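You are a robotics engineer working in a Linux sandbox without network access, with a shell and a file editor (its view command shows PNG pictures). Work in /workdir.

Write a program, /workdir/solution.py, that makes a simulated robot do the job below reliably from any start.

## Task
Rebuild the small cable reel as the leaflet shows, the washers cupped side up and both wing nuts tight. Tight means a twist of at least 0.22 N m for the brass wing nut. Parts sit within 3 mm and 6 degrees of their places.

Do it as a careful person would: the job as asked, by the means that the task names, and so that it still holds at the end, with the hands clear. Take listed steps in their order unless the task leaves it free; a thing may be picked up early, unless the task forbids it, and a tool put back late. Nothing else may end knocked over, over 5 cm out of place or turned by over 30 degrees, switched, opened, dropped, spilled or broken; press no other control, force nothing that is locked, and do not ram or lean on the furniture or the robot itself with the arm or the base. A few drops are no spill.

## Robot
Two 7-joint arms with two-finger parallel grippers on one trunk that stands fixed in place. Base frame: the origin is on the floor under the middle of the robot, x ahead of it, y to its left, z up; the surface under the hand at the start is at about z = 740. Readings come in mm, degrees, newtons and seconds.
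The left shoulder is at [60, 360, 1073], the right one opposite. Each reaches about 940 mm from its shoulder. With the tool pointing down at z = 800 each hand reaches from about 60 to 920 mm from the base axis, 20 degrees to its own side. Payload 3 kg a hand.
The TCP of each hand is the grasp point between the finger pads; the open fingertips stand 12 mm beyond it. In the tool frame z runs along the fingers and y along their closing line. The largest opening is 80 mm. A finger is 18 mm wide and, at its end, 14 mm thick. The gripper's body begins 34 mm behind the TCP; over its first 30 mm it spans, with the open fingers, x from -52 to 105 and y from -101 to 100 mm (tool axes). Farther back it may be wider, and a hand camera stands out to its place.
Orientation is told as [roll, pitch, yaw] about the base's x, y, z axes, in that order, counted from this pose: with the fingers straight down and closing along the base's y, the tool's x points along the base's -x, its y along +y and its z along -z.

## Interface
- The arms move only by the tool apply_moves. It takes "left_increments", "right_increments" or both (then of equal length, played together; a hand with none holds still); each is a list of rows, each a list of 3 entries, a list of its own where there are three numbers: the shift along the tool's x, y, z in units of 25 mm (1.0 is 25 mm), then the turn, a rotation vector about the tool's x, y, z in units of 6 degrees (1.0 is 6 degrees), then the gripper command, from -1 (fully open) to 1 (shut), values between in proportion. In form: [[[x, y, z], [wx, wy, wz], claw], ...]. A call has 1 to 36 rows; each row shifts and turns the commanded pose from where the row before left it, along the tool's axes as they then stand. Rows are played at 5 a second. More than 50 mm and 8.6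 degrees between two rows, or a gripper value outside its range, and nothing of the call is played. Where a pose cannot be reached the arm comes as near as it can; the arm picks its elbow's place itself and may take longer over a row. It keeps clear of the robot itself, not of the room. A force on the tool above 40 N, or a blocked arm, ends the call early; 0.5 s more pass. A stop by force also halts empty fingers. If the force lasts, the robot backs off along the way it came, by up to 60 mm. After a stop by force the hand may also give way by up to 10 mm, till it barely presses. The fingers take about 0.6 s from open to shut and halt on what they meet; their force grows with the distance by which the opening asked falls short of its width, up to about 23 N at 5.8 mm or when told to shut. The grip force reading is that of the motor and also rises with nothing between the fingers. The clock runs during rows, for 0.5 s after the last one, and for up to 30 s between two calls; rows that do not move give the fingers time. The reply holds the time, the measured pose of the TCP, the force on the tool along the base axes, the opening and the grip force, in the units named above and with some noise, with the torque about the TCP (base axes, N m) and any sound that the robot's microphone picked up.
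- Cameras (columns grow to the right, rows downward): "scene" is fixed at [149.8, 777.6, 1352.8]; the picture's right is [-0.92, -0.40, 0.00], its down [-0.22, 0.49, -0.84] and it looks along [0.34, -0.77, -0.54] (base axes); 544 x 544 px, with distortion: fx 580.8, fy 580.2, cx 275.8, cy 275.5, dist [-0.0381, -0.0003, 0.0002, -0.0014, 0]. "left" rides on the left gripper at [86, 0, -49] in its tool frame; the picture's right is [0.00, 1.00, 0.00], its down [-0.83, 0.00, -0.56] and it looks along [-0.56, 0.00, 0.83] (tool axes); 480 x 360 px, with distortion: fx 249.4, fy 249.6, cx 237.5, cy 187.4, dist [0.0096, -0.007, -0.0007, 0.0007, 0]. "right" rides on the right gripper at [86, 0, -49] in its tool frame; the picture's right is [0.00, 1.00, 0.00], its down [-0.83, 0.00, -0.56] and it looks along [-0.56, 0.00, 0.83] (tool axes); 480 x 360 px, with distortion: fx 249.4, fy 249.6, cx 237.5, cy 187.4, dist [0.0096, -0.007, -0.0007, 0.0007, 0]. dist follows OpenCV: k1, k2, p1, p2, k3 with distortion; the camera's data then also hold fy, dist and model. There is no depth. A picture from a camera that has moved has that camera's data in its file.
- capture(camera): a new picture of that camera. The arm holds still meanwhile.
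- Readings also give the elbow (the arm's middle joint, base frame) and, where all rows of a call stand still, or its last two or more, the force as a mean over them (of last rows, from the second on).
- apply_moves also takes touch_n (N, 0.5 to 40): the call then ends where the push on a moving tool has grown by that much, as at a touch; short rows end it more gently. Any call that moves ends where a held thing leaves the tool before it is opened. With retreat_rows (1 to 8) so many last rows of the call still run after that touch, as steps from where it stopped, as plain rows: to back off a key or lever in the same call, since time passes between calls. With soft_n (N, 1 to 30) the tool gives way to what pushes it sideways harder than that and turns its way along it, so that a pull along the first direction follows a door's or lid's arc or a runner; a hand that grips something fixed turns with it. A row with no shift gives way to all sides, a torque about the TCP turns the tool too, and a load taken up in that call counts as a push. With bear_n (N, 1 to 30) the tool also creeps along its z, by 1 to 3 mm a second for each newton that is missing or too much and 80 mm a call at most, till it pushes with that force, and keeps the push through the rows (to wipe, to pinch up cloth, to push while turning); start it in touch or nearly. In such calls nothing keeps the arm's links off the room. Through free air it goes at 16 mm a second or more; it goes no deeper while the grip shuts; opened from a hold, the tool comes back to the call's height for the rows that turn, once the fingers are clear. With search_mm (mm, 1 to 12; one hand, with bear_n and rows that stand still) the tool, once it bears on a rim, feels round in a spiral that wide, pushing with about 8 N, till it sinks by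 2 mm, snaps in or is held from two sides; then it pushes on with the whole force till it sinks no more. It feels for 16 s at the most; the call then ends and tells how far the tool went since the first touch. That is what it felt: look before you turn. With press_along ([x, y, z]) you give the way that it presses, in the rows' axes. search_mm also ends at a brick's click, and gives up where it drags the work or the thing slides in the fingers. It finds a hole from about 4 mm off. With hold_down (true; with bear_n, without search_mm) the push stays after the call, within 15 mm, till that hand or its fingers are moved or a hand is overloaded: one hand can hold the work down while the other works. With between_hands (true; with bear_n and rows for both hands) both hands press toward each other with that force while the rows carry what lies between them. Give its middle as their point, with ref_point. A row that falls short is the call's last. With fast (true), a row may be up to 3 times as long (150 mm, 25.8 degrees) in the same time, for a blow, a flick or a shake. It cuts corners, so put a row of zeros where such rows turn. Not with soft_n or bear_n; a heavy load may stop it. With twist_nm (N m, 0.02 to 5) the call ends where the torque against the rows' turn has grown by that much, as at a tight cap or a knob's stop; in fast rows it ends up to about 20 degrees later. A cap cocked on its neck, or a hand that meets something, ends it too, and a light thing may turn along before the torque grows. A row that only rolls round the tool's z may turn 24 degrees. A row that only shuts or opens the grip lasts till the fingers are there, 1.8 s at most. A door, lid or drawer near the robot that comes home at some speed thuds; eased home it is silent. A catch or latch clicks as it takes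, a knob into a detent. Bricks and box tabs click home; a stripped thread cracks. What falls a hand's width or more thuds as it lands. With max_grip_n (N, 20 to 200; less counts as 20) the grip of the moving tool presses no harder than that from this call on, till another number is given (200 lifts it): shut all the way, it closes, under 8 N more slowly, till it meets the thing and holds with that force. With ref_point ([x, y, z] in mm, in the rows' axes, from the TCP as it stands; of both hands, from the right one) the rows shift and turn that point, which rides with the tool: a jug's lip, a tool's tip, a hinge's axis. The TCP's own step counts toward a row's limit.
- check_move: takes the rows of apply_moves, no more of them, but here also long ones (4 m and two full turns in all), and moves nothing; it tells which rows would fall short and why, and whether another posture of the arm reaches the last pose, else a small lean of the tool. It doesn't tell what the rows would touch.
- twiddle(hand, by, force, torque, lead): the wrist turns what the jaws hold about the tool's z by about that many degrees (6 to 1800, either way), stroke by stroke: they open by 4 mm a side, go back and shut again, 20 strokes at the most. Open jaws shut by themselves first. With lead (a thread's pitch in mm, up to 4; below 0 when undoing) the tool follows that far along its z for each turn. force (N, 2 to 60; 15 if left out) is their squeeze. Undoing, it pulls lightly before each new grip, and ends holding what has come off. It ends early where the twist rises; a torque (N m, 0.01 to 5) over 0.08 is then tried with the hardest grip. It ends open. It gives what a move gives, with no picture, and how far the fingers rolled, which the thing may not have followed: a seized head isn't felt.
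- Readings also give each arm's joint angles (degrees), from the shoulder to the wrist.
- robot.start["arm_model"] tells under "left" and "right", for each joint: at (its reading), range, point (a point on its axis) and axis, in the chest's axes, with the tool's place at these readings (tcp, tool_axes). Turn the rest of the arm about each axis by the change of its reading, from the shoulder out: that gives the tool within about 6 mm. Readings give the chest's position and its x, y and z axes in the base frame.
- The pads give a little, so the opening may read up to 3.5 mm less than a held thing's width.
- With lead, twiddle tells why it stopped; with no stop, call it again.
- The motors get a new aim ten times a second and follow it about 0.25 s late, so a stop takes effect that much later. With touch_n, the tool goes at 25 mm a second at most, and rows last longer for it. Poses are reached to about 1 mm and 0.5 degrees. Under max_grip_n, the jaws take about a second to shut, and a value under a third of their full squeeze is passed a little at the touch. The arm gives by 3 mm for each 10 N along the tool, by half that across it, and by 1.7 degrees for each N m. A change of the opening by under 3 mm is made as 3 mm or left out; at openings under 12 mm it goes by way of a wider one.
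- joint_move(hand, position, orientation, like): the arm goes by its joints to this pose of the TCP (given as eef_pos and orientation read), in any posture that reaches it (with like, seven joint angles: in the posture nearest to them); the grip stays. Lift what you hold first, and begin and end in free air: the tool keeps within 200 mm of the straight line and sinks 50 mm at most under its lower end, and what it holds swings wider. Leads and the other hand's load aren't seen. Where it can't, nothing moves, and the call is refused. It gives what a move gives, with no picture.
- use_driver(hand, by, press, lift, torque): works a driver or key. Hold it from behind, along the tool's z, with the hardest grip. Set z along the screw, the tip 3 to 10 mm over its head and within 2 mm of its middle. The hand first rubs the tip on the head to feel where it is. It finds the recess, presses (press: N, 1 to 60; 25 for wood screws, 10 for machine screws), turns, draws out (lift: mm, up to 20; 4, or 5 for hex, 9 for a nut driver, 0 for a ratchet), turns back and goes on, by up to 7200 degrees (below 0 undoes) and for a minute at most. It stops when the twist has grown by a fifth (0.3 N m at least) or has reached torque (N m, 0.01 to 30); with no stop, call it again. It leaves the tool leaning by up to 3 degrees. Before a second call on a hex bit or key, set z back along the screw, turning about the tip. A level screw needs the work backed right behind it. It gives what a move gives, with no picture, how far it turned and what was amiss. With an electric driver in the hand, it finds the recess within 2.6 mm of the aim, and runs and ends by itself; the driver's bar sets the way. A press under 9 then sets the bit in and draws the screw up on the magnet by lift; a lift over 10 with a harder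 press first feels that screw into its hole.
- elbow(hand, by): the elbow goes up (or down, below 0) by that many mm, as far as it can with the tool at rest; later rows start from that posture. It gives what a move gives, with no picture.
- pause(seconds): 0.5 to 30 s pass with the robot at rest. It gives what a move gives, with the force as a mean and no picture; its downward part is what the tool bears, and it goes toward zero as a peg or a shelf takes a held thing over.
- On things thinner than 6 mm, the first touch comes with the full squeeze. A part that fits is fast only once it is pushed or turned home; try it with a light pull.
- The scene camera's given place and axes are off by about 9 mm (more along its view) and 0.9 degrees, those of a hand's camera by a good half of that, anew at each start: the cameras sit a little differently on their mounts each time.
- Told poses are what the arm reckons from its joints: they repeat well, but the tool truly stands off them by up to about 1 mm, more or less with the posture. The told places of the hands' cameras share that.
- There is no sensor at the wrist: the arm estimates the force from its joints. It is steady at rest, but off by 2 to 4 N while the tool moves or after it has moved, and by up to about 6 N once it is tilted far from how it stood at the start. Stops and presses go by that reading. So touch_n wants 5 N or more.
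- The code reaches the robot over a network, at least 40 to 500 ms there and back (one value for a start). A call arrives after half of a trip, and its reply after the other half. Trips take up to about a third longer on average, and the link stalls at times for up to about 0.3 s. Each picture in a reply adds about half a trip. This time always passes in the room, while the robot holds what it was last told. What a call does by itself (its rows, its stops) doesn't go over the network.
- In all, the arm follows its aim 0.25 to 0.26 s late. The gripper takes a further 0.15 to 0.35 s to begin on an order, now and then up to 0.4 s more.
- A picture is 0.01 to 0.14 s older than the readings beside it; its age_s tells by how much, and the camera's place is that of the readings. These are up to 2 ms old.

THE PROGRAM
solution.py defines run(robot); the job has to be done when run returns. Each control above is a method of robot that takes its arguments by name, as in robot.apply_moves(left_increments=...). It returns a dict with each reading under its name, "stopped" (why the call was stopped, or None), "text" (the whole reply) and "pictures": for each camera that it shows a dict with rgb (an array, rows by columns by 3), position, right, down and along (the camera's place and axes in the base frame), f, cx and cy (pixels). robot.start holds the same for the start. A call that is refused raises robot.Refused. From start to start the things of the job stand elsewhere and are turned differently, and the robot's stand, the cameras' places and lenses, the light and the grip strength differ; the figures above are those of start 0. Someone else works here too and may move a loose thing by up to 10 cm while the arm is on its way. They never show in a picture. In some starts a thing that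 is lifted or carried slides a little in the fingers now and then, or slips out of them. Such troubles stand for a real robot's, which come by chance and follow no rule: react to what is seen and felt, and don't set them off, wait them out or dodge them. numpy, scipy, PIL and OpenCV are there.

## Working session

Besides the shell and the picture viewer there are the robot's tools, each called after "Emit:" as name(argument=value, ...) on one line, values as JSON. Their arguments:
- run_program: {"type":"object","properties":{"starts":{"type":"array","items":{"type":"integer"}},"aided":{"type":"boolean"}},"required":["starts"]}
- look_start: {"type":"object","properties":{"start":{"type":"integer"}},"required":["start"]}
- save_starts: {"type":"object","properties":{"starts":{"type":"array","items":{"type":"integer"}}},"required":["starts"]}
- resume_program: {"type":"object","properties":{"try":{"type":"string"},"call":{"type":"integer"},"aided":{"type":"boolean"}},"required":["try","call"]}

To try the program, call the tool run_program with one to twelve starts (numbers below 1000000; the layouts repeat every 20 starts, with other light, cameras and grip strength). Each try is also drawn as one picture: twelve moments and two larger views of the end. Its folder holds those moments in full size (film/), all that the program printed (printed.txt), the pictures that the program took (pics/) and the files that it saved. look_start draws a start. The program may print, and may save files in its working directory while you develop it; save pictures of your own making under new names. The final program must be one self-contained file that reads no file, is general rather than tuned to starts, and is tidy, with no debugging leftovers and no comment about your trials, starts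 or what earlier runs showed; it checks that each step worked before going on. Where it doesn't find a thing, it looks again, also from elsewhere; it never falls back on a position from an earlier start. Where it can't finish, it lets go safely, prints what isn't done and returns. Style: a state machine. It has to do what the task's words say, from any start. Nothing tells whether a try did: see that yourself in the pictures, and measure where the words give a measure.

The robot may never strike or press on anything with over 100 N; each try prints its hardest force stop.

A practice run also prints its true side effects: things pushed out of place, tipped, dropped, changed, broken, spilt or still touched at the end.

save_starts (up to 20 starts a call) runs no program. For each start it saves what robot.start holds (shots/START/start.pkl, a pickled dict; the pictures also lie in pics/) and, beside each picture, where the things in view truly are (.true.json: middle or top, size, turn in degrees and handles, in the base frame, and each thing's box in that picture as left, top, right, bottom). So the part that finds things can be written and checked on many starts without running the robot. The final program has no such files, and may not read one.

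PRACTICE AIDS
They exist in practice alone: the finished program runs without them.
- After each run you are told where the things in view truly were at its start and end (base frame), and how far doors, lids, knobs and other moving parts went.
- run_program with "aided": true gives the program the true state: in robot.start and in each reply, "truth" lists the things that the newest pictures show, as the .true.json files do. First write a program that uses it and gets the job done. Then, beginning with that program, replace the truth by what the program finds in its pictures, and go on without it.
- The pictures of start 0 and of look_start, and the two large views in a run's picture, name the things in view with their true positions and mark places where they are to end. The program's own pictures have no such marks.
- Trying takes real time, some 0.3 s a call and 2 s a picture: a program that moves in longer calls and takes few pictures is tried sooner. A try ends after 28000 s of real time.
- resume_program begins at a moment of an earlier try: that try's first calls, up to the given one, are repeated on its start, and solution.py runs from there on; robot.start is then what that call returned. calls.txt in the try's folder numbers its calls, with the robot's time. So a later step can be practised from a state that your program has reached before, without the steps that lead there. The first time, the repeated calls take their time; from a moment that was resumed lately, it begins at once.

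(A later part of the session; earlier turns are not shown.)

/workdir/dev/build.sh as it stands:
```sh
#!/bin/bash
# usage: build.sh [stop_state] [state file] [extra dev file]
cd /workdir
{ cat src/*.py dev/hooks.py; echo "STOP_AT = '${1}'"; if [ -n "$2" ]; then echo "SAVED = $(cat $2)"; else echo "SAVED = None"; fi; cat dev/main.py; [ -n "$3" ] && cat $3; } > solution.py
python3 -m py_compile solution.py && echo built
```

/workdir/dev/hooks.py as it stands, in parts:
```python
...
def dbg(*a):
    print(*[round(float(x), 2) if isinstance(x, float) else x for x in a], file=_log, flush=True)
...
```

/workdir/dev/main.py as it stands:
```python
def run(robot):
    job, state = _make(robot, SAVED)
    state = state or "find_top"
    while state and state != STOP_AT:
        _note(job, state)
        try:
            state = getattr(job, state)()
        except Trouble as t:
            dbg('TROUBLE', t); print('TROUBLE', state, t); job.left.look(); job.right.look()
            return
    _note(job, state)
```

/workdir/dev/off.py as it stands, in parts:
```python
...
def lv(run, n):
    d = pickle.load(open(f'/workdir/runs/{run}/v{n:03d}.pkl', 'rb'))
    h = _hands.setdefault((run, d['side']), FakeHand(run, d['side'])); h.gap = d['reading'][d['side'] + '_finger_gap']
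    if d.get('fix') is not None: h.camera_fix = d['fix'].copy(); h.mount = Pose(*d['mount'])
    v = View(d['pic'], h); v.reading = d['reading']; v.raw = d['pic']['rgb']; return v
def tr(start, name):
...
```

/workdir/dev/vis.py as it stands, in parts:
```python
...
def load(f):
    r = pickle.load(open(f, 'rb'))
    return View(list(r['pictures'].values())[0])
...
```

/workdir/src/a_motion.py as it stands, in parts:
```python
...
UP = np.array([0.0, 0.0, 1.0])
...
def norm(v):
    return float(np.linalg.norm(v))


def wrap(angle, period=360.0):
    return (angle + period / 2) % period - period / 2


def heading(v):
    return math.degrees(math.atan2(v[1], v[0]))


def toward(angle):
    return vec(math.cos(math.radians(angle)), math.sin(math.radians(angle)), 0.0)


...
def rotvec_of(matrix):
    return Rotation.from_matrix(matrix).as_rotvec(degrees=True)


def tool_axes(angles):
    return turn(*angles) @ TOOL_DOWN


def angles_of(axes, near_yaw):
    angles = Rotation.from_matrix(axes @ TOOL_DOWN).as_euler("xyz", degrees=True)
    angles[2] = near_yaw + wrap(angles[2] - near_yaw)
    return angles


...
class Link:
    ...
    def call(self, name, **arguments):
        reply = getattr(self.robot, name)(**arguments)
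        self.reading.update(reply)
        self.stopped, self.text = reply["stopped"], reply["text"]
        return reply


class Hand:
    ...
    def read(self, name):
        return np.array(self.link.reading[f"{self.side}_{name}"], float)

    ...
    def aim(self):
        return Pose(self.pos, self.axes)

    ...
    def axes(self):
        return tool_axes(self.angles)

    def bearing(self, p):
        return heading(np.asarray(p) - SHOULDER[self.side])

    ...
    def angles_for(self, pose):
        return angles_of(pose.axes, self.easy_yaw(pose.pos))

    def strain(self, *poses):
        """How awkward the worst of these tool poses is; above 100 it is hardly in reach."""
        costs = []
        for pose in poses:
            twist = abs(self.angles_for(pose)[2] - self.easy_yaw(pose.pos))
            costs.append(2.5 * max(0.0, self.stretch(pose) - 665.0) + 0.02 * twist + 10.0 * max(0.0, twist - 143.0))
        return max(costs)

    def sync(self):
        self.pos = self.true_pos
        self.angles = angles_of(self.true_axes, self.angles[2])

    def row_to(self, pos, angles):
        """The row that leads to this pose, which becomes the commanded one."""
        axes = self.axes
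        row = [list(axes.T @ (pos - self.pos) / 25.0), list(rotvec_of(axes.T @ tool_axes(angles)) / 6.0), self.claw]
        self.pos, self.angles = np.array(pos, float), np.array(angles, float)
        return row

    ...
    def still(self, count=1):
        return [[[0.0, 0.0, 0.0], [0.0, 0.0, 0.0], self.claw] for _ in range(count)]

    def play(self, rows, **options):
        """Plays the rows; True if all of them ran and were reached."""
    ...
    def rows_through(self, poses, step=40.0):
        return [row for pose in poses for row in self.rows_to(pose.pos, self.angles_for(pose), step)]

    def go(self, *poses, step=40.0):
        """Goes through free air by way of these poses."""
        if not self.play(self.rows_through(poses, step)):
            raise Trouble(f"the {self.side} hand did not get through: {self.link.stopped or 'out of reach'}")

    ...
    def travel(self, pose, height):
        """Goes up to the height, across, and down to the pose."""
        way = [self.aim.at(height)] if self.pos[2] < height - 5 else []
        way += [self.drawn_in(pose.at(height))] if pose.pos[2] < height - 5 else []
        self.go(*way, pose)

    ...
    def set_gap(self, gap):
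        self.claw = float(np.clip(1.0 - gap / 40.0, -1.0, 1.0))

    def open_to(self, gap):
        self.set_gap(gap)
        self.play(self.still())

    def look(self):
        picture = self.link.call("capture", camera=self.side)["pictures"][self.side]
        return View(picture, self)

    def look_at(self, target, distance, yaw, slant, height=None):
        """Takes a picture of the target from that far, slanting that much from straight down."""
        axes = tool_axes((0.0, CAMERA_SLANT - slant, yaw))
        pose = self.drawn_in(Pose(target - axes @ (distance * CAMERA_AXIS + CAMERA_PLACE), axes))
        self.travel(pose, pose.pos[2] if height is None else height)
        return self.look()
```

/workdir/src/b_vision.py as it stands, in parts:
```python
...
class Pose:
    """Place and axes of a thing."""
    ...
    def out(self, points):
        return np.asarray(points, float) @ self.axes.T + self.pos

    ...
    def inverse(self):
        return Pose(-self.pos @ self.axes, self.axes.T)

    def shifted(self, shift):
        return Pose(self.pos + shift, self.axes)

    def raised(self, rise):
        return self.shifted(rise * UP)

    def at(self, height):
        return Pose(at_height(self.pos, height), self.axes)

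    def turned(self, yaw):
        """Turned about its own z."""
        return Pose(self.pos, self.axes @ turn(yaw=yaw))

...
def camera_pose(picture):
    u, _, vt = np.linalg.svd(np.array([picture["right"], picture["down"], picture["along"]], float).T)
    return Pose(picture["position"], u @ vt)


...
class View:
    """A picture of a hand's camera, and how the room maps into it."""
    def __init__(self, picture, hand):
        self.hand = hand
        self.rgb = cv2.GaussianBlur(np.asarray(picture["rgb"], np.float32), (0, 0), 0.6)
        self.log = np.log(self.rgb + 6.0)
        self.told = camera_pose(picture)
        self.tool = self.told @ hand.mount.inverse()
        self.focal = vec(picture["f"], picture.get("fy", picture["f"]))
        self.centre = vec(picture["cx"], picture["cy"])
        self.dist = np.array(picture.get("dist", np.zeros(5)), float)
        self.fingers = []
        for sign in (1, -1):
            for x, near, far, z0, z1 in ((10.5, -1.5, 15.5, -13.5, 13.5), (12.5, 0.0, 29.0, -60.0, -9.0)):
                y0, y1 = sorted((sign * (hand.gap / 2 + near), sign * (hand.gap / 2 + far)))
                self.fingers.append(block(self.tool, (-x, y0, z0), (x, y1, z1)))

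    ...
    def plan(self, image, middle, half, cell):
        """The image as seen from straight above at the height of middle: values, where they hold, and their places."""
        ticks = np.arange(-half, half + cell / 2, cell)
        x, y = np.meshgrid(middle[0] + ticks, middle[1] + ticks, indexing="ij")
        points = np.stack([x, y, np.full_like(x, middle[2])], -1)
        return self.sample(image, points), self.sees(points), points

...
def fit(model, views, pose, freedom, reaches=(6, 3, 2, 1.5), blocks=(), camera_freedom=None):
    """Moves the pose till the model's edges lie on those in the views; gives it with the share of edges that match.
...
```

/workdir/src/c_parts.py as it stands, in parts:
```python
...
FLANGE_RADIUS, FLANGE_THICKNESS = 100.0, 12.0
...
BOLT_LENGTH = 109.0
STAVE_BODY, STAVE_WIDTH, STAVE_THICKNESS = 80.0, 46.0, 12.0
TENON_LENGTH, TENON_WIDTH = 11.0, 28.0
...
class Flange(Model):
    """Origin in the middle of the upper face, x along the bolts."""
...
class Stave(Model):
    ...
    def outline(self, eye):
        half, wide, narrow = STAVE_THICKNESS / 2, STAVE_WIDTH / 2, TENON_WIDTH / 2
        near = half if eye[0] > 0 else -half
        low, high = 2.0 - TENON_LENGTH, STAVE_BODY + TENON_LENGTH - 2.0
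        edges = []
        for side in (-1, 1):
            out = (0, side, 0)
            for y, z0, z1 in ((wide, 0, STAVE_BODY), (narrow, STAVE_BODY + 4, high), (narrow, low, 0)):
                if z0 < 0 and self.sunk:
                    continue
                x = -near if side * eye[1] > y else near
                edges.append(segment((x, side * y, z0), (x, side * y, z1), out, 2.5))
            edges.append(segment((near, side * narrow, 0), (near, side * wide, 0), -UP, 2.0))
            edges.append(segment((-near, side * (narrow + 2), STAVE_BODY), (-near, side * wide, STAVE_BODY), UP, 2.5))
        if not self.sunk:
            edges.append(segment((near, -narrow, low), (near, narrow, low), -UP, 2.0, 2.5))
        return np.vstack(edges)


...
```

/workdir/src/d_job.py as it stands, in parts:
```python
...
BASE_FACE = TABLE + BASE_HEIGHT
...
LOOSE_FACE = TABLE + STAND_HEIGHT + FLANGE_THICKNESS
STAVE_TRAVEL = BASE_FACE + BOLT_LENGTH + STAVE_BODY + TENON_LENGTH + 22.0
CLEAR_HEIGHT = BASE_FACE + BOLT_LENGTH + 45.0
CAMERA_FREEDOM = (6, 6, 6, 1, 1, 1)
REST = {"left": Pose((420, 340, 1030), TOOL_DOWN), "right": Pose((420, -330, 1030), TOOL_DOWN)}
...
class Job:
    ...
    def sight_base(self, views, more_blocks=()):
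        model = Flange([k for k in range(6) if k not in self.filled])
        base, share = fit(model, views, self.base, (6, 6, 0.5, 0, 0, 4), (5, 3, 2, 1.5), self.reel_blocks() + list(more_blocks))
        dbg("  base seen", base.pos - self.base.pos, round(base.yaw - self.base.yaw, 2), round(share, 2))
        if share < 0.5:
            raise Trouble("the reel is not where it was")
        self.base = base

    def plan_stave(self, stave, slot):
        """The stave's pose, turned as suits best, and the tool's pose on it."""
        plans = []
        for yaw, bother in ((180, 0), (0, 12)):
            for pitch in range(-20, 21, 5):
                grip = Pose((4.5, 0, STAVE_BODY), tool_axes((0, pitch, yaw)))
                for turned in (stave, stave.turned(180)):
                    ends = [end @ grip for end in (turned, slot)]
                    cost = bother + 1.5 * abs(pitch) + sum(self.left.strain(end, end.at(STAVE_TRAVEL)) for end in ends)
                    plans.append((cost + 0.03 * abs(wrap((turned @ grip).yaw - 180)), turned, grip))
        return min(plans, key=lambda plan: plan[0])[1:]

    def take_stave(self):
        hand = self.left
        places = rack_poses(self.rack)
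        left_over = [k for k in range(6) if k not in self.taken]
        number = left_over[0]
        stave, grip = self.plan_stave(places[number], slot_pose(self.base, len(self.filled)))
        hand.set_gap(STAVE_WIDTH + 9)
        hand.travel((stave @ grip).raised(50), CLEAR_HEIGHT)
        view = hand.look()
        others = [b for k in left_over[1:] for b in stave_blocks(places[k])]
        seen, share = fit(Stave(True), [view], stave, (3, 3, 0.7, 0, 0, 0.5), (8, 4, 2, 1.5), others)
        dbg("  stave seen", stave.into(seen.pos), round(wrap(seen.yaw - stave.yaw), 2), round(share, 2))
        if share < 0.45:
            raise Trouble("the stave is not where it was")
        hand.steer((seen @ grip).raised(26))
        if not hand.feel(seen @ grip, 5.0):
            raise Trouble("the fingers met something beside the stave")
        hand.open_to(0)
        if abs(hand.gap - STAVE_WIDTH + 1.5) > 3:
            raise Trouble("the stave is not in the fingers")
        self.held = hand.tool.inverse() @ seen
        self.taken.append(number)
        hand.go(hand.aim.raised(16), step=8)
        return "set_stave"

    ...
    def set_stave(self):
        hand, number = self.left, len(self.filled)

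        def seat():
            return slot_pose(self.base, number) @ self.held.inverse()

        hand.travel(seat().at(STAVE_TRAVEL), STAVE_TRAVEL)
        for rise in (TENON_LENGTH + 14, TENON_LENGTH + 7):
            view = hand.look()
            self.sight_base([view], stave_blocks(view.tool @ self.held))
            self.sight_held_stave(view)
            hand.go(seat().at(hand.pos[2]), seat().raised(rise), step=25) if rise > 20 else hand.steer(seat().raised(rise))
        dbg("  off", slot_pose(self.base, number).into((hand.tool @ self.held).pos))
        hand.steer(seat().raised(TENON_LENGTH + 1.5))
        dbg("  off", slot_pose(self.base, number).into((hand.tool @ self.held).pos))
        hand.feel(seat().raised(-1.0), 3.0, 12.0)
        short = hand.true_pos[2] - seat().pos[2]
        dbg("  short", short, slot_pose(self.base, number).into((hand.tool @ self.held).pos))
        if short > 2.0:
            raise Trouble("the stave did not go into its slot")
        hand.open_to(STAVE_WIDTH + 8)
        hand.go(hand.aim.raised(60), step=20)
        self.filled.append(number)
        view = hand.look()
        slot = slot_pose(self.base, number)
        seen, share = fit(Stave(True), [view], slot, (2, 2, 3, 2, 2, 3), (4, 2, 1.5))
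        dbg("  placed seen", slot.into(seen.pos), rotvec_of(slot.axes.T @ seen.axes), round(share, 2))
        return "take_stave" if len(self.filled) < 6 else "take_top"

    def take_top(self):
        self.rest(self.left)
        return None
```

View /workdir/m.png

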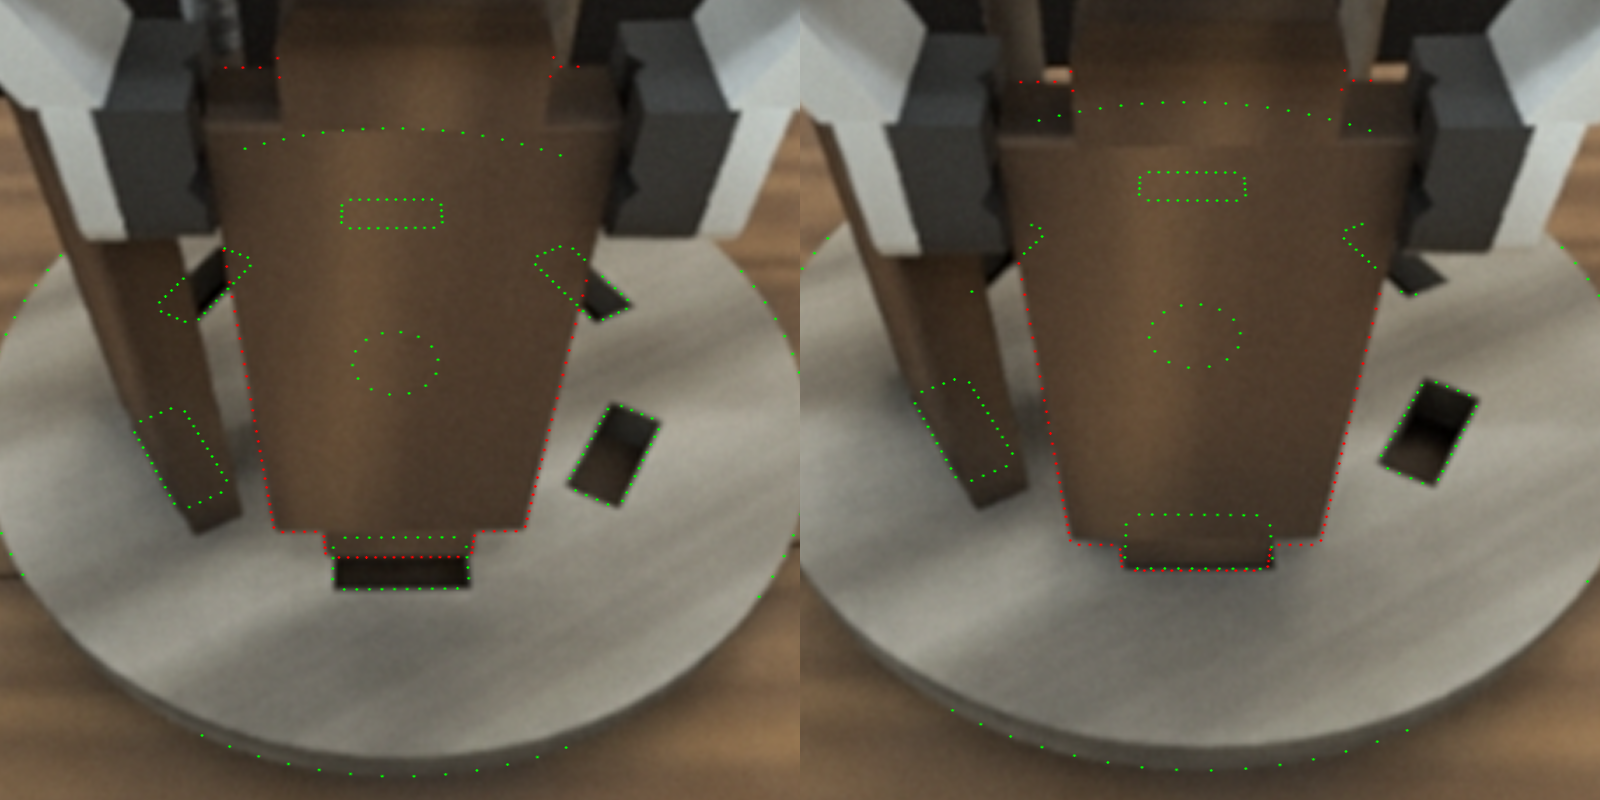

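```bash
cd /workdir/dev && cat > t4.py <<'EOF'
from off import *
for run in sys.argv[1:]:
    s=int(run.split('start')[1])
    for f in sorted(glob.glob(f'/workdir/runs/{run}/v*.pkl'))[:22]:
        d=pickle.load(open(f,'rb')); r=d['reading']; sd=d['side']
        tool=Pose(r[sd+'_eef_pos'],tool_axes(r[sd+'_orientation'])); c=camera_pose(d['pic']); m=tool.inverse()@c
        print(f[-8:],sd[0],np.array(r[sd+'_orientation']),m.pos,rotvec_of(m.axes@np.array(d['mount'][1]).T),np.array(d['mount'][0]),tool.axes@(m.pos-[86,0,-49]))
EOF
python3 t4.py 009_start16; python3 - <<'EOF'
import pickle
d=pickle.load(open('/workdir/shots/16/start.pkl','rb'))
print({k:v for k,v in d['pictures']['left'].items() if k!='rgb'}, d['left_eef_pos'], d['left_orientation'])
EOF
```

```text
v002.pkl r [ 0.1 14.   0.1] [ 85.27  -0.09 -48.51] [-0.07  0.16 -0.05] [ 85.68   0.06 -48.45] [ 0.59 -0.09 -0.65]
v004.pkl r [ -0.1  19.3 -29.3] [ 86.13   0.38 -48.78] [ 0.04 -0.03 -0.05] [ 85.68   0.06 -48.45] [ 0.02  0.43 -0.17]
v006.pkl r [-0.2 -7.9 30.9] [ 86.05  -0.15 -48.79] [-0.13  0.05  0.07] [ 85.68   0.06 -48.45] [ 0.06 -0.14 -0.21]
v008.pkl r [ -0.1  12.1 141. ] [ 86.09   0.23 -48.63] [-0.08  0.04  0.1 ] [ 85.68   0.06 -48.45] [-0.01 -0.28 -0.34]
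v011.pkl l [ 0.1 13.9  0. ] [ 85.79  -1.01 -49.03] [0.02 0.04 0.  ] [ 85.8  -0.9 -48.5] [ 0.21 -1.01 -0.02]
v013.pkl l [ -0.1  12.2 166.2] [ 86.07   0.61 -48.41] [-0.07 -0.08 -0.04] [ 85.8  -0.9 -48.5] [ 0.05 -0.64 -0.57]
v015.pkl l [ -0.2  -7.8 -73.6] [ 84.83   0.03 -48.56] [ 0.02 -0.01  0.04] [ 85.8  -0.9 -48.5] [ 0.37 -1.17 -0.27]
v017.pkl l [  0.1  19.3 -23.9] [ 85.35  -0.36 -48.73] [-0.02  0.   -0.03] [ 85.8  -0.9 -48.5] [ 0.34 -0.54 -0.47]
v019.pkl l [-0.3 14.4  0. ] [ 85.66  -0.65 -48.52] [-0.1  -0.01  0.03] [ 85.8  -0.9 -48.5] [ 0.21 -0.66 -0.55]
v021.pkl l [ 0.  -0.1 -8.4] [ 85.39  -1.   -48.15] [-0.04  0.01  0.  ] [ 85.8  -0.9 -48.5] [ 0.46 -1.08 -0.85]
v027.pkl l [ -0.1   0.1 117.8] [ 86.81   0.31 -48.65] [-0.02 -0.02 -0.02] [ 85.8  -0.9 -48.5] [ 0.11 -0.86 -0.35]
v029.pkl l [ -0.6   0.2 117.4] [ 86.8  -0.1 -48.6] [-0.02  0.    0.04] [ 85.8  -0.9 -48.5] [ 0.46 -0.66 -0.4 ]
v035.pkl l [ -0.6   0.2 117.9] [ 86.59  -0.02 -49.  ] [-0.03 -0.02 -0.  ] [ 85.8  -0.9 -48.5] [ 0.29 -0.51  0.  ]
v037.pkl l [-0.2 -0.1 -8.5] [ 85.79  -0.67 -48.55] [-0.04  0.03  0.08] [ 85.8  -0.9 -48.5] [ 0.11 -0.69 -0.45]
v043.pkl l [  0.4   0.2 177.6] [ 85.89   1.35 -48.39] [-0.03 -0.06  0.01] [ 85.8  -0.9 -48.5] [-0.17 -1.35 -0.6 ]
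v045.pkl l [  0.1   0.5 177.2] [ 86.35   0.59 -47.65] [ 0.01 -0.08  0.05] [ 85.8  -0.9 -48.5] [ 0.33 -0.61 -1.35]
v049.pkl l [ -0.3  -0.3 177.7] [ 86.26   0.87 -48.76] [-0.05 -0.03  0.07] [ 85.8  -0.9 -48.5] [ 0.22 -0.88 -0.25]
v050.pkl r [ 0.1 -0.2  0.1] [ 85.43   0.03 -48.5 ] [-0.01  0.02 -0.04] [ 85.68   0.06 -48.45] [ 0.57  0.04 -0.5 ]
{'position': array([ 468.2,  129.3, 1082.7]), 'right': array([-1.5e-03,  1.0e+00, -3.0e-04]), 'down': array([0.827 , 0.0015, 0.5622]), 'along': array([ 5.622e-01,  5.000e-04, -8.270e-01]), 'f': 249.4, 'cx': 237.5, 'cy': 187.4, 'fy': 249.6, 'dist': array([ 0.0096, -0.007 , -0.0007,  0.0007,  0.    ]), 'model': 'radial', 'age_s': 0.025} [554.0, 130.2, 1034.2] [0.0, 0.0, 0.0]
```

```bash
cd /workdir && python3 - <<'EOF'
s=open('src/b_vision.py').read()
s=s.replace('''        self.told = camera_pose(picture)
        self.tool = self.told @ hand.mount.inverse()
''','''        self.tool = Pose(hand.true_pos, camera_pose(picture).axes @ hand.mount.axes.T)
        self.told = self.tool @ hand.mount
''')
open('src/b_vision.py','w').write(s)
s=open('src/a_motion.py').read()
s=s.replace("if not self.play(self.rows_through(poses, step)):","if not self.play(self.rows_through(poses, step) + self.still(2)):")
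open('src/a_motion.py','w').write(s)
s=open('src/c_parts.py').read()
s=s.replace("STAVE_THICKNESS / 2, STAVE_WIDTH / 2, TENON_WIDTH / 2","STAVE_THICKNESS / 2, STAVE_WIDTH / 2 - 0.15, TENON_WIDTH / 2 - 0.15")
open('src/c_parts.py','w').write(s)
s=open('src/d_job.py').read()
s=s.replace('''                grip = Pose((4.5, 0, STAVE_BODY), tool_axes((0, pitch, yaw)))
''','''                place = (0, 0, STAVE_BODY + 15.0) if pitch else (4.5, 0, STAVE_BODY)
                grip = Pose(place, tool_axes((0, pitch, yaw)))
''')
s=s.replace("for pitch in range(-20, 21, 5):","for pitch in (0, -8, 8, -15, 15):")
s=s.replace("hand.set_gap(STAVE_WIDTH + 9)","self.width = TENON_WIDTH if grip.pos[2] > STAVE_BODY + 5 else STAVE_WIDTH\n        hand.set_gap(self.width + 9)")
s=s.replace("abs(hand.gap - STAVE_WIDTH + 1.5)","abs(hand.gap - self.width + 1.5)")
s=s.replace("hand.open_to(STAVE_WIDTH + 8)","hand.open_to(self.width + 8)")
s=s.replace("hand.travel(seat().at(STAVE_TRAVEL), STAVE_TRAVEL)","height = seat().pos[2] + STAVE_LIFT\n        hand.travel(seat().at(height), height)")
s=s.replace("STAVE_TRAVEL = BASE_FACE + BOLT_LENGTH + STAVE_BODY + TENON_LENGTH + 22.0","STAVE_LIFT = BOLT_LENGTH + TENON_LENGTH + 18.0")
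s=s.replace("end.at(STAVE_TRAVEL)","end.raised(STAVE_LIFT)")
open('src/d_job.py','w').write(s)
s=open('dev/off.py').read()
s=s.replace("    v = View(d['pic'], h)","    h.true_pos = np.array(d['reading'][d['side'] + '_eef_pos'])\n    v = View(d['pic'], h)")
open('dev/off.py','w').write(s)
EOF
dev/build.sh
```

```text
built
```

Emit:
run_program(starts=[1,10,16,3], aided=true)

```text
start 1: the program ran to its end; ended at 220 s after 116 calls; force stops 0; side effects: none; picture: runs/010_start1/film.png
truly, at the start (base frame, mm): bolted reel flange middle [568.0, 23.0, 803.0], turned -95.0 degrees; reel stave middle [476.0, 373.0, 801.0], turned 12.0 degrees; reel stave middle [491.0, 307.0, 801.0], turned 12.0 degrees; reel stave middle [505.0, 240.0, 801.0], turned 12.0 degrees; reel stave middle [594.0, 398.0, 801.0], turned 12.0 degrees; reel stave middle [608.0, 332.0, 801.0], turned 12.0 degrees; reel stave middle [622.0, 265.0, 801.0], turned 12.0 degrees; loose reel flange middle [599.0, -234.0, 790.0], turned -82.0 degrees; cupped washer middle [432.0, -174.0, 761.0], turned -82.0 degrees; cupped washer middle [439.0, -225.0, 761.0], turned -82.0 degrees; brass wing nut middle [463.0, -297.0, 757.0], turned -34.0 degrees; brass wing nut middle [525.0, -340.0, 757.0], turned 143.0 degrees; stave board middle [549.0, 319.0, 750.0], turned -78.0 degrees; leaflet middle [854.0, -38.0, 873.0], turned -91.0 degrees; flange board middle [554.0, -240.0, 762.0], turned -82.0 degrees
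truly, at the end (base frame, mm): bolted reel flange middle [567.0, 24.0, 803.0], turned -95.0 degrees; reel stave middle [514.0, -1.0, 797.0], turned 25.0 degrees; reel stave middle [520.0, 57.0, 797.0], turned -35.0 degrees; reel stave middle [572.0, 82.0, 797.0], turned -95.0 degrees; reel stave middle [620.0, 48.0, 797.0], turned -155.0 degrees; reel stave middle [615.0, -10.0, 797.0], turned 145.0 degrees; reel stave middle [563.0, -34.0, 797.0], turned -95.0 degrees; loose reel flange middle [599.0, -234.0, 790.0], turned -82.0 degrees; cupped washer middle [432.0, -174.0, 761.0], turned -82.0 degrees; cupped washer middle [439.0, -225.0, 761.0], turned -82.0 degrees; brass wing nut middle [463.0, -297.0, 757.0], turned -34.0 degrees; brass wing nut middle [525.0, -340.0, 757.0], turned 143.0 degrees; stave board middle [549.0, 319.0, 750.0], turned -78.0 degrees; flange board middle [554.0, -240.0, 762.0], turned -82.0 degrees

start 10: the program ran to its end; ended at 185 s after 116 calls; force stops 0; side effects: none; picture: runs/010_start10/film.png
truly, at the start (base frame, mm): bolted reel flange middle [745.0, 25.0, 803.0], turned -67.0 degrees; reel stave middle [660.0, 376.0, 801.0], turned 14.0 degrees; reel stave middle [676.0, 310.0, 801.0], turned 14.0 degrees; reel stave middle [692.0, 244.0, 801.0], turned 14.0 degrees; reel stave middle [776.0, 404.0, 801.0], turned 14.0 degrees; reel stave middle [792.0, 338.0, 801.0], turned 14.0 degrees; reel stave middle [808.0, 272.0, 801.0], turned 14.0 degrees; loose reel flange middle [777.0, -260.0, 790.0], turned -90.0 degrees; cupped washer middle [620.0, -178.0, 761.0], turned -90.0 degrees; cupped washer middle [620.0, -230.0, 761.0], turned -90.0 degrees; brass wing nut middle [711.0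, -376.0, 748.0], turned -149.0 degrees; brass wing nut middle [654.0, -353.0, 757.0], turned 107.0 degrees; flange board middle [732.0, -260.0, 762.0], turned -90.0 degrees; stave board middle [734.0, 324.0, 750.0], turned -76.0 degrees
truly, at the end (base frame, mm): bolted reel flange middle [744.0, 25.0, 803.0], turned -67.0 degrees; reel stave middle [708.0, -22.0, 797.0], turned 53.0 degrees; reel stave middle [687.0, 32.0, 797.0], turned -7.0 degrees; reel stave middle [721.0, 79.0, 797.0], turned -67.0 degrees; reel stave middle [779.0, 71.0, 797.0], turned 53.0 degrees; reel stave middle [801.0, 17.0, 797.0], turned -7.0 degrees; reel stave middle [767.0, -28.0, 797.0], turned -67.0 degrees; loose reel flange middle [777.0, -260.0, 790.0], turned -90.0 degrees; cupped washer middle [620.0, -178.0, 761.0], turned -90.0 degrees; cupped washer middle [620.0, -230.0, 761.0], turned -90.0 degrees; brass wing nut middle [711.0, -376.0, 748.0], turned -149.0 degrees; brass wing nut middle [654.0, -353.0, 757.0], turned 107.0 degrees; stave board middle [734.0, 324.0, 750.0], turned -76.0 degrees; flange board middle [732.0, -260.0, 762.0], turned -90.0 degrees

start 16: the program ran to its end; ended at 201 s after 116 calls; force stops 0; side effects: none; picture: runs/010_start16/film.png
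truly, at the start (base frame, mm): bolted reel flange middle [385.0, -83.0, 803.0], turned -62.0 degrees; reel stave middle [394.0, 295.0, 801.0], turned -8.0 degrees; reel stave middle [384.0, 227.0, 801.0], turned -8.0 degrees; reel stave middle [375.0, 160.0, 801.0], turned -8.0 degrees; reel stave middle [513.0, 278.0, 801.0], turned -8.0 degrees; reel stave middle [503.0, 210.0, 801.0], turned -8.0 degrees; reel stave middle [493.0, 143.0, 801.0], turned -8.0 degrees; loose reel flange middle [510.0, -349.0, 790.0], turned -89.0 degrees; cupped washer middle [351.0, -271.0, 761.0], turned -89.0 degrees; cupped washer middle [352.0, -323.0, 761.0], turned -89.0 degrees; brass wing nut middle [349.0, -445.0, 757.0], turned 157.0 degrees; brass wing nut middle [415.0, -442.0, 757.0], turned 168.0 degrees; leaflet middle [733.0, -8.0, 873.0], turned -91.0 degrees; stave board middle [444.0, 219.0, 750.0], turned -98.0 degrees; flange board middle [465.0, -350.0, 762.0], turned -89.0 degrees
truly, at the end (base frame, mm): bolted reel flange middle [385.0, -83.0, 803.0], turned -62.0 degrees; reel stave middle [416.0, -34.0, 797.0], turned -122.0 degrees; reel stave middle [443.0, -86.0, 797.0], turned 178.0 degrees; reel stave middle [412.0, -135.0, 797.0], turned 118.0 degrees; reel stave middle [354.0, -132.0, 797.0], turned -122.0 degrees; reel stave middle [327.0, -82.0, 797.0], turned -2.0 degrees; reel stave middle [358.0, -32.0, 797.0], turned -62.0 degrees; loose reel flange middle [510.0, -349.0, 790.0], turned -89.0 degrees; cupped washer middle [351.0, -271.0, 761.0], turned -89.0 degrees; cupped washer middle [352.0, -323.0, 761.0], turned -89.0 degrees; brass wing nut middle [349.0, -445.0, 757.0], turned 157.0 degrees; brass wing nut middle [415.0,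 -442.0, 757.0], turned 168.0 degrees; flange board middle [465.0, -350.0, 762.0], turned -89.0 degrees; stave board middle [444.0, 219.0, 750.0], turned -98.0 degrees

start 3: the program ran to its end; ended at 170 s after 92 calls; force stops 0; side effects: none; picture: runs/010_start3/film.png
truly, at the start (base frame, mm): bolted reel flange middle [615.0, 16.0, 803.0], turned -177.0 degrees; reel stave middle [580.0, 351.0, 801.0], turned 13.0 degrees; reel stave middle [596.0, 285.0, 801.0], turned 13.0 degrees; reel stave middle [612.0, 219.0, 801.0], turned 13.0 degrees; reel stave middle [697.0, 379.0, 801.0], turned 13.0 degrees; reel stave middle [713.0, 313.0, 801.0], turned 13.0 degrees; reel stave middle [729.0, 247.0, 801.0], turned 13.0 degrees; loose reel flange middle [679.0, -261.0, 790.0], turned -90.0 degrees; cupped washer middle [522.0, -180.0, 761.0], turned -90.0 degrees; cupped washer middle [522.0, -232.0, 761.0], turned -90.0 degrees; brass wing nut middle [522.0, -288.0, 762.0], turned 0.0 degrees; brass wing nut middle [651.0, -377.0, 748.0], turned 158.0 degrees; flange board middle [634.0, -261.0, 762.0], turned -90.0 degrees; stave board middle [654.0, 299.0, 750.0], turned -77.0 degrees
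truly, at the end (base frame, mm): bolted reel flange middle [615.0, 16.0, 803.0], turned -177.0 degrees; reel stave middle [583.0, 65.0, 797.0], turned -57.0 degrees; reel stave middle [641.0, 68.0, 797.0], turned -117.0 degrees; reel stave middle [673.0, 19.0, 797.0], turned -177.0 degrees; reel stave middle [697.0, 379.0, 801.0], turned 13.0 degrees; reel stave middle [725.0, 163.0, 746.0], turned -153.0 degrees; reel stave middle [557.0, 13.0, 797.0], turned 3.0 degrees; loose reel flange middle [679.0, -261.0, 790.0], turned -90.0 degrees; cupped washer middle [522.0, -180.0, 761.0], turned -90.0 degrees; cupped washer middle [522.0, -232.0, 761.0], turned -90.0 degrees; brass wing nut middle [522.0, -288.0, 762.0], turned 0.0 degrees; brass wing nut middle [651.0, -377.0, 748.0], turned 158.0 degrees; stave board middle [654.0, 299.0, 750.0], turned -77.0 degrees; leaflet middle [947.0, 38.0, 873.0], turned -90.0 degrees; flange board middle [634.0, -261.0, 762.0], turned -90.0 degrees
TROUBLE set_stave the left hand did not get through: stopped in row 13 (left hand): the held thing left the tool; the commanded pose is now the measured one
```

```bash
cd /workdir && grep -E "held seen|short|placed|>>" runs/010_start3/log.txt | cut -c1-200; tail -14 runs/010_start3/log.txt | cut -c1-250; for s in 1 10 16; do grep -E "short" runs/010_start$s/log.txt | tr '\n' ' '; echo; done; cat runs/010_start3/printed.txt | tail -5; tail -5 runs/010_start3/calls.txt | cut -c1-300
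```

```text
  held seen [ 0.24 -0.19  1.12] [ 0.2  -0.23  0.1 ] 0.77
  held seen [-0.33  0.02 -0.97] [0.02 0.47 0.04] 0.78
  short -0.33 [ 0.22 -0.53 -0.34]
  placed seen [-0.54 -0.26 -1.29] [ 0.06  0.36 -0.24] 0.99
  held seen [-0.47  0.13  0.08] [-0.4   0.57 -0.01] 0.82
  held seen [ 0.11 -0.02 -0.05] [-0.07 -0.22  0.01] 0.78
  short -0.76 [-0.7   0.03 -0.75]
  placed seen [-0.87  0.33 -1.23] [ 0.06  0.31 -0.44] 0.94
  held seen [-0.63 -0.24  0.21] [ 0.32  0.48 -0.02] 0.71
  held seen [ 0.22 -0.02  0.29] [0.09 0.31 0.12] 0.64
  short 0.17 [-0.37 -0.12  0.15]
  placed seen [-0.4  -0.08 -0.39] [ 0.12  0.4  -0.12] 0.85
  held seen [-0.56  0.06  0.61] [ 0.4   0.55 -0.01] 0.7
  held seen [0.07 0.06 0.  ] [ 0.03 -0.12 -0.03] 0.8
  short -0.4 [-0.07  0.76 -0.4 ]
  placed seen [-0.27  0.52 -0.53] [0.13 0.17 0.19] 0.87
      >> heard: thud
      >> stopped in row 13 (left hand): the held thing left the tool; the commanded pose is now the measured one
   #84 t157.9 apply l n13 p[716.4,313.8,891.2] o[0.1,0.0,13.4] F[1.6,0.7,1.1] T[0.01,0.2,-0.05] g54.2/0.1 j[12,31,-9,102,6,47,14] 
   #85 capture left
  stave seen [ 0.33  0.2  -0.63] 0.04 0.93
   #86 t160.1 apply l n5 p[718.2,315.0,866.9] o[0.1,0.0,13.4] F[0.9,-1.1,-0.3] T[-0.09,-0.01,0.05] g54.2/0.1 j[12,34,-8,102,7,45,13] 
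   #87 t162.1 apply l n6 p[716.6,315.1,841.2] o[0.1,0.0,13.4] F[2.1,-0.2,0.9] T[0.03,0.07,0.02] g54.2/0.1 j[11,36,-8,102,7,42,13] {'touch_n': 8.0}
   #88 t164.1 apply l n1 p[717.1,314.9,841.0] o[0.0,0.3,13.3] F[1.8,0.5,1.4] T[-0.07,0.01,0.06] g45.1/38.7 j[11,37,-8,102,7,42,13] 
   #89 t165.7 apply l n4 p[717.5,315.4,857.2] o[0.0,0.3,13.3] F[1.8,-0.1,-1.9] T[0.0,0.01,-0.07] g45.1/38.6 j[11,35,-8,102,7,44,13] 
STATE set_stave after call 89
   #90 t169.0 apply l n22 p[643.9,115.2,975.8] o[-0.3,0.4,-60.2] F[3.0,-0.1,-0.2] T[0.06,0.41,-0.04] g9.9/0.0 j[17,20,7,105,-3,55,-36] 
      >> heard: thud
      >> stopped in row 13 (left hand): the held thing left the tool; the commanded pose is now the measured one
TROUBLE the left hand did not get through: stopped in row 13 (left hand): the held thing left the tool; the commanded pose is now the measured one
   #91 capture left
   #92 capture right
  short -0.66 [-0.51  0.12 -0.65]   short -0.53 [-0.04 -0.55 -0.52]   short 0.39 [-0.2  -0.16  0.41]   short -0.7 [ 0.14  0.3  -0.7 ]   short -0.18 [-0.07  0.18 -0.18]   short -0.1 [ 0.04 -0.33 -0.1 ] 
  short -0.66 [-0.22 -0.47 -0.65]   short 0.46 [-0.43  0.73  0.47]   short -0.59 [-0.15 -0.08 -0.58]   short -0.29 [-0.04  0.75 -0.29]   short -0.49 [-0.4  -0.14 -0.49]   short -0.51 [ 0.61  0.39 -0.5 ] 
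  short -0.64 [-0.04 -0.62 -0.65]   short -0.48 [-0.13 -0.45 -0.5 ]   short -0.77 [ 0.06  0.36 -0.78]   short -0.33 [ 0.4   0.12 -0.37]   short 0.61 [-0.35  0.5   0.62]   short -0.31 [-0.19 -0.34 -0.27] 
TROUBLE set_stave the left hand did not get through: stopped in row 13 (left hand): the held thing left the tool; the commanded pose is now the measured one
88 164.1 s apply_moves
89 165.7 s apply_moves
90 169.0 s apply_moves
91 169.3 s capture
92 169.7 s capture
```

View /workdir/runs/010_start3/film.png

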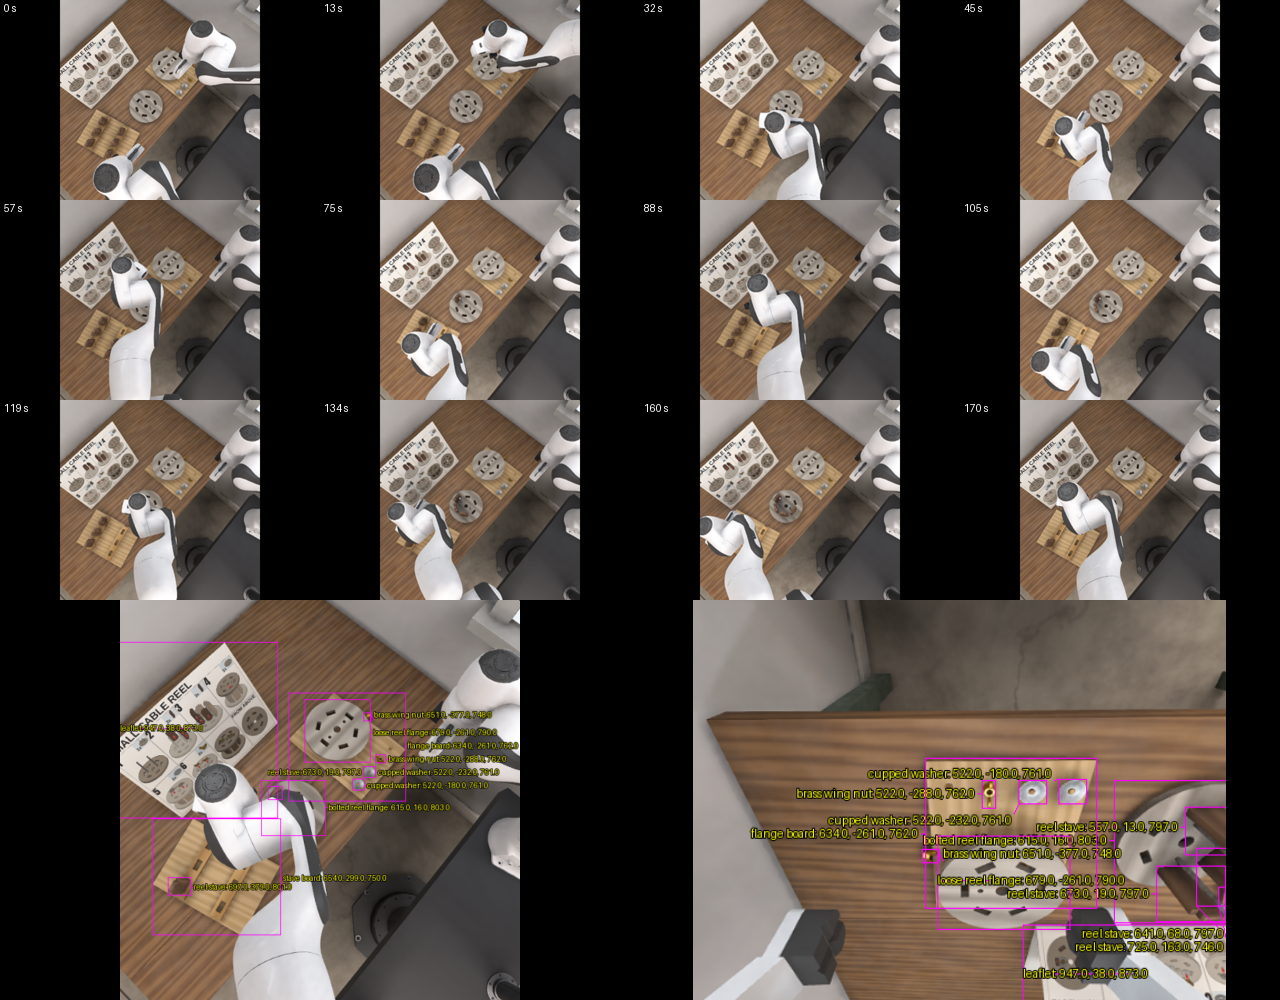

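```bash
cd /workdir && cat >> src/a_motion.py <<'EOF'


class Pair:
    """Both open hands at opposite sides of a flange's rim; they move as if the flange were between them."""

    def __init__(self, hands, grips, flange):
        self.hands, self.grips = hands, grips
        self.link = hands[0].link
        self.aim, self.spread = flange, 0.0

    def tools(self, flange, spread):
        return [flange @ grip.shifted(spread * toward(heading(grip.pos))) for grip in self.grips]

    def carry(self, *flanges, spread=None, step=15.0, **options):
        """True if the hands got there."""
        rows = {hand: [] for hand in self.hands}
        for flange in flanges:
            shift, swing = flange.pos - self.aim.pos, wrap(flange.yaw - self.aim.yaw)
            widen = 0.0 if spread is None else spread - self.spread
            count = max(1, math.ceil(max(norm(shift), abs(widen), 3.0 * abs(swing)) / step))
            for part in np.arange(1, count + 1) / count:
                between = Pose(self.aim.pos + part * shift, yaw=self.aim.yaw + part * swing)
                for hand, tool in zip(self.hands, self.tools(between, self.spread + part * widen)):
                    rows[hand].append(hand.row_to(tool.pos, angles_of(tool.axes, hand.angles[2])))
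            self.aim, self.spread = flange, self.spread + widen
        for hand in self.hands:
            rows[hand] += hand.still(2)
        for first in range(0, len(rows[self.hands[0]]), 36):
            self.link.call("apply_moves", **{f"{hand.side}_increments": rows[hand][first:first + 36] for hand in self.hands}, **options)
            if self.link.stopped or "out of reach" in self.link.text:
                for hand in self.hands:
                    hand.sync()
                return False
        return True
EOF
python3 - <<'EOF'
s=open('/workdir/src/d_job.py').read()
s=s[:s.index('    def take_top(self):')]+'''    def plan_top(self):
        """The hands' poses on the flange, and the pose in which it goes onto the reel."""
        def rim_grip(direction, lean):
            axes = tool_axes((0, -lean, direction + 180))
            return Pose(RIM_REACH * toward(direction) - FLANGE_THICKNESS * UP - axes @ (-FINGER_WIDTH / 2, 0, 7.0), axes)

        def cost(hand, grip, seat):
            ends = [self.top @ grip, seat @ grip]
            poses = ends + [end.shifted((0, 0, TOP_TRAVEL - flange.pos[2])) for end, flange in zip(ends, (self.top, seat))]
            outline = ends[0].out([(105, 25, -40), (105, -25, -40), (45, 100, -40), (45, -100, -40)])
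            crowding = max(0.0, 115.0 - np.linalg.norm(outline[:, :2] - self.base.pos[:2], axis=1).min())
            swing = [hand.angles_for(end)[2] for end in ends]
            wound = abs(swing[1] - swing[0] - wrap(seat.yaw - self.top.yaw)) > 90
            across = max(abs(wrap(heading(end.pos - flange.pos) - hand.bearing(flange.pos) - 180)) for end, flange in zip(ends, (self.top, seat)))
            return hand.strain(*poses) + 4.0 * crowding + 1000.0 * wound + 0.5 * max(0.0, across - 90.0)

        plans = []
        for half_turn in (0, 180):
            seat = self.base.raised(STAVE_BODY + FLANGE_THICKNESS).turned(half_turn)
            for direction in range(0, 360, 5):
                sides = [(heading(flange.axes @ toward(direction)) + 90) % 360 - 90 for flange in (self.top, seat)]
                if not all(15 <= side <= 165 for side in sides):
                    continue
                choices = [min(((cost(hand, rim_grip(direction + side, lean), seat) + 1.5 * abs(lean - 8), lean) for lean in (0, 8, 16, 24)))
                           for hand, side in ((self.left, 0), (self.right, 180))]
                grips = [rim_grip(direction + side, lean) for side, (_, lean) in zip((0, 180), choices)]
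                plans.append((sum(c for c, _ in choices) + 0.1 * sum(abs(side - 100) for side in sides), grips, half_turn, sides, choices))
        best = min(plans, key=lambda plan: plan[0])
        dbg("  top plan", best[0], best[2:])
        return best[1:3]

    def sight_top(self, views, guess, freedom=(6, 6, 1, 0, 0, 4)):
        top, share = fit(Flange(holes=True), views, guess, freedom, (5, 3, 2, 1.5))
        dbg("  top seen", top.pos - guess.pos, rotvec_of(top.axes @ guess.axes.T), round(share, 2))
        return top

    def take_top(self):
        hands = (self.left, self.right)
        self.sight_base([self.left.look_at(self.base.pos, 280, self.left.bearing(self.base.pos), 15, CLEAR_HEIGHT)])
        grips, self.half_turn = self.plan_top()
        pair = Pair(hands, grips, self.top.at(TOP_TRAVEL + 20))
        pair.spread = 12.0
        for hand, tool in zip(hands, pair.tools(pair.aim, pair.spread)):
            hand.set_gap(80)
            hand.travel(tool, tool.pos[2] + 30)
        views = [hand.look() for hand in hands]
        self.sight_top(views[:1], self.top)
        self.top = self.sight_top(views[1:], self.top)
        pair.carry(self.top.at(pair.aim.pos[2]), self.top.raised(25), step=25)
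        pair.carry(self.top, step=5, touch_n=8)
        views = [hand.look() for hand in hands]
        for spread in (2, 0, -1, -2, -3):
            pair.carry(self.top, spread=spread, step=3)
        pair.carry(self.top.raised(15), step=5)
        for hand in hands:
            self.sight_top([hand.look()], pair.aim, (3, 3, 3, 2, 2, 2))
        seat = self.base.raised(STAVE_BODY + FLANGE_THICKNESS).turned(self.half_turn)
        pair.carry(self.top.at(TOP_TRAVEL))
        pair.carry(Pose((self.top.pos + seat.pos) / 2, yaw=self.top.yaw + wrap(seat.yaw - self.top.yaw) / 2).at(TOP_TRAVEL))
        pair.carry(seat.at(TOP_TRAVEL))
        for hand in hands:
            self.sight_top([hand.look()], pair.aim, (3, 3, 3, 2, 2, 2))
        pair.carry(seat.raised(34), step=5)
        for hand in hands:
            self.sight_top([hand.look()], pair.aim, (3, 3, 3, 2, 2, 2))
        for rise in (30, 27, 24, 20, 15, 10, 5, 0):
            pair.carry(seat.raised(rise), step=2)
        for hand in hands:
            hand.look()
        pair.carry(seat, spread=12, step=4)
        pair.carry(seat.raised(80), step=20)
        for hand in hands:
            self.sight_top([hand.look()], seat, (3, 3, 3, 2, 2, 2))
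        return None
'''
s=s.replace("CAMERA_FREEDOM =","TOP_TRAVEL = BASE_FACE + BOLT_LENGTH + FLANGE_THICKNESS + 20.0\nFINGER_WIDTH = 18.0\nRIM_REACH = math.sqrt(FLANGE_RADIUS ** 2 - 40.0 ** 2)\nCAMERA_FREEDOM =")
open('/workdir/src/d_job.py','w').write(s)
EOF
grep STATE runs/010_start1/log.txt | tail -2; dev/build.sh "" runs/010_start1/state115.txt
```

```text
STATE take_top after call 115
STATE None after call 116
built
```

Emit:
resume_program(try="010_start1", call=115, aided=true)

```text
start 1: the program crashed; ended at 231 s after 8 calls; force stops 0; side effects: none; picture: runs/011_start1/film.png
truly, at the start (base frame, mm): bolted reel flange middle [568.0, 23.0, 803.0], turned -95.0 degrees; reel stave middle [476.0, 373.0, 801.0], turned 12.0 degrees; reel stave middle [491.0, 307.0, 801.0], turned 12.0 degrees; reel stave middle [505.0, 240.0, 801.0], turned 12.0 degrees; reel stave middle [594.0, 398.0, 801.0], turned 12.0 degrees; reel stave middle [608.0, 332.0, 801.0], turned 12.0 degrees; reel stave middle [622.0, 265.0, 801.0], turned 12.0 degrees; loose reel flange middle [599.0, -234.0, 790.0], turned -82.0 degrees; cupped washer middle [432.0, -174.0, 761.0], turned -82.0 degrees; cupped washer middle [439.0, -225.0, 761.0], turned -82.0 degrees; brass wing nut middle [463.0, -297.0, 757.0], turned -34.0 degrees; brass wing nut middle [525.0, -340.0, 757.0], turned 143.0 degrees; stave board middle [549.0, 319.0, 750.0], turned -78.0 degrees; leaflet middle [854.0, -38.0, 873.0], turned -91.0 degrees; flange board middle [554.0, -240.0, 762.0], turned -82.0 degrees
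truly, at the end (base frame, mm): bolted reel flange middle [567.0, 24.0, 803.0], turned -95.0 degrees; reel stave middle [514.0, -1.0, 797.0], turned 25.0 degrees; reel stave middle [520.0, 57.0, 797.0], turned -35.0 degrees; reel stave middle [572.0, 82.0, 797.0], turned -95.0 degrees; reel stave middle [620.0, 48.0, 797.0], turned -155.0 degrees; reel stave middle [615.0, -10.0, 797.0], turned 145.0 degrees; reel stave middle [563.0, -34.0, 797.0], turned -95.0 degrees; loose reel flange middle [599.0, -234.0, 790.0], turned -82.0 degrees; cupped washer middle [432.0, -174.0, 761.0], turned -82.0 degrees; cupped washer middle [439.0, -225.0, 761.0], turned -82.0 degrees; brass wing nut middle [463.0, -297.0, 757.0], turned -34.0 degrees; brass wing nut middle [525.0, -340.0, 757.0], turned 143.0 degrees; flange board middle [554.0, -240.0, 762.0], turned -82.0 degrees; leaflet middle [854.0, -38.0, 873.0], turned -91.0 degrees
Traceback (most recent call last):
  File "solution.py", line 1012, in run
    state = getattr(job, state)()
  File "solution.py", line 922, in take_top
    pair.carry(self.top, step=5, touch_n=8)
    ~~~~~~~~~~^^^^^^^^^^^^^^^^^^^^^^^^^^^^^
  File "solution.py", line 266, in carry
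    self.link.call("apply_moves", **{f"{hand.side}_increments": rows[hand][first:first + 36] for hand in self.hands}, **options)
    ~~~~~~~~~~~~~~^^^^^^^^^^^^^^^^^^^^^^^^^^^^^^^^^^^^^^^^^^^^^^^^^^^^^^^^^^^^^^^^^^^^^^^^^^^^^^^^^^^^^^^^^^^^^^^^^^^^^^^^^^^^^^
  File "solution.py", line 956, in _logged
    r = _call(self, name, **a)
  File "solution.py", line 80, in call
    reply = getattr(self.robot, name)(**arguments)
Refused: row 1 steps farther than a row can; nothing moved
```

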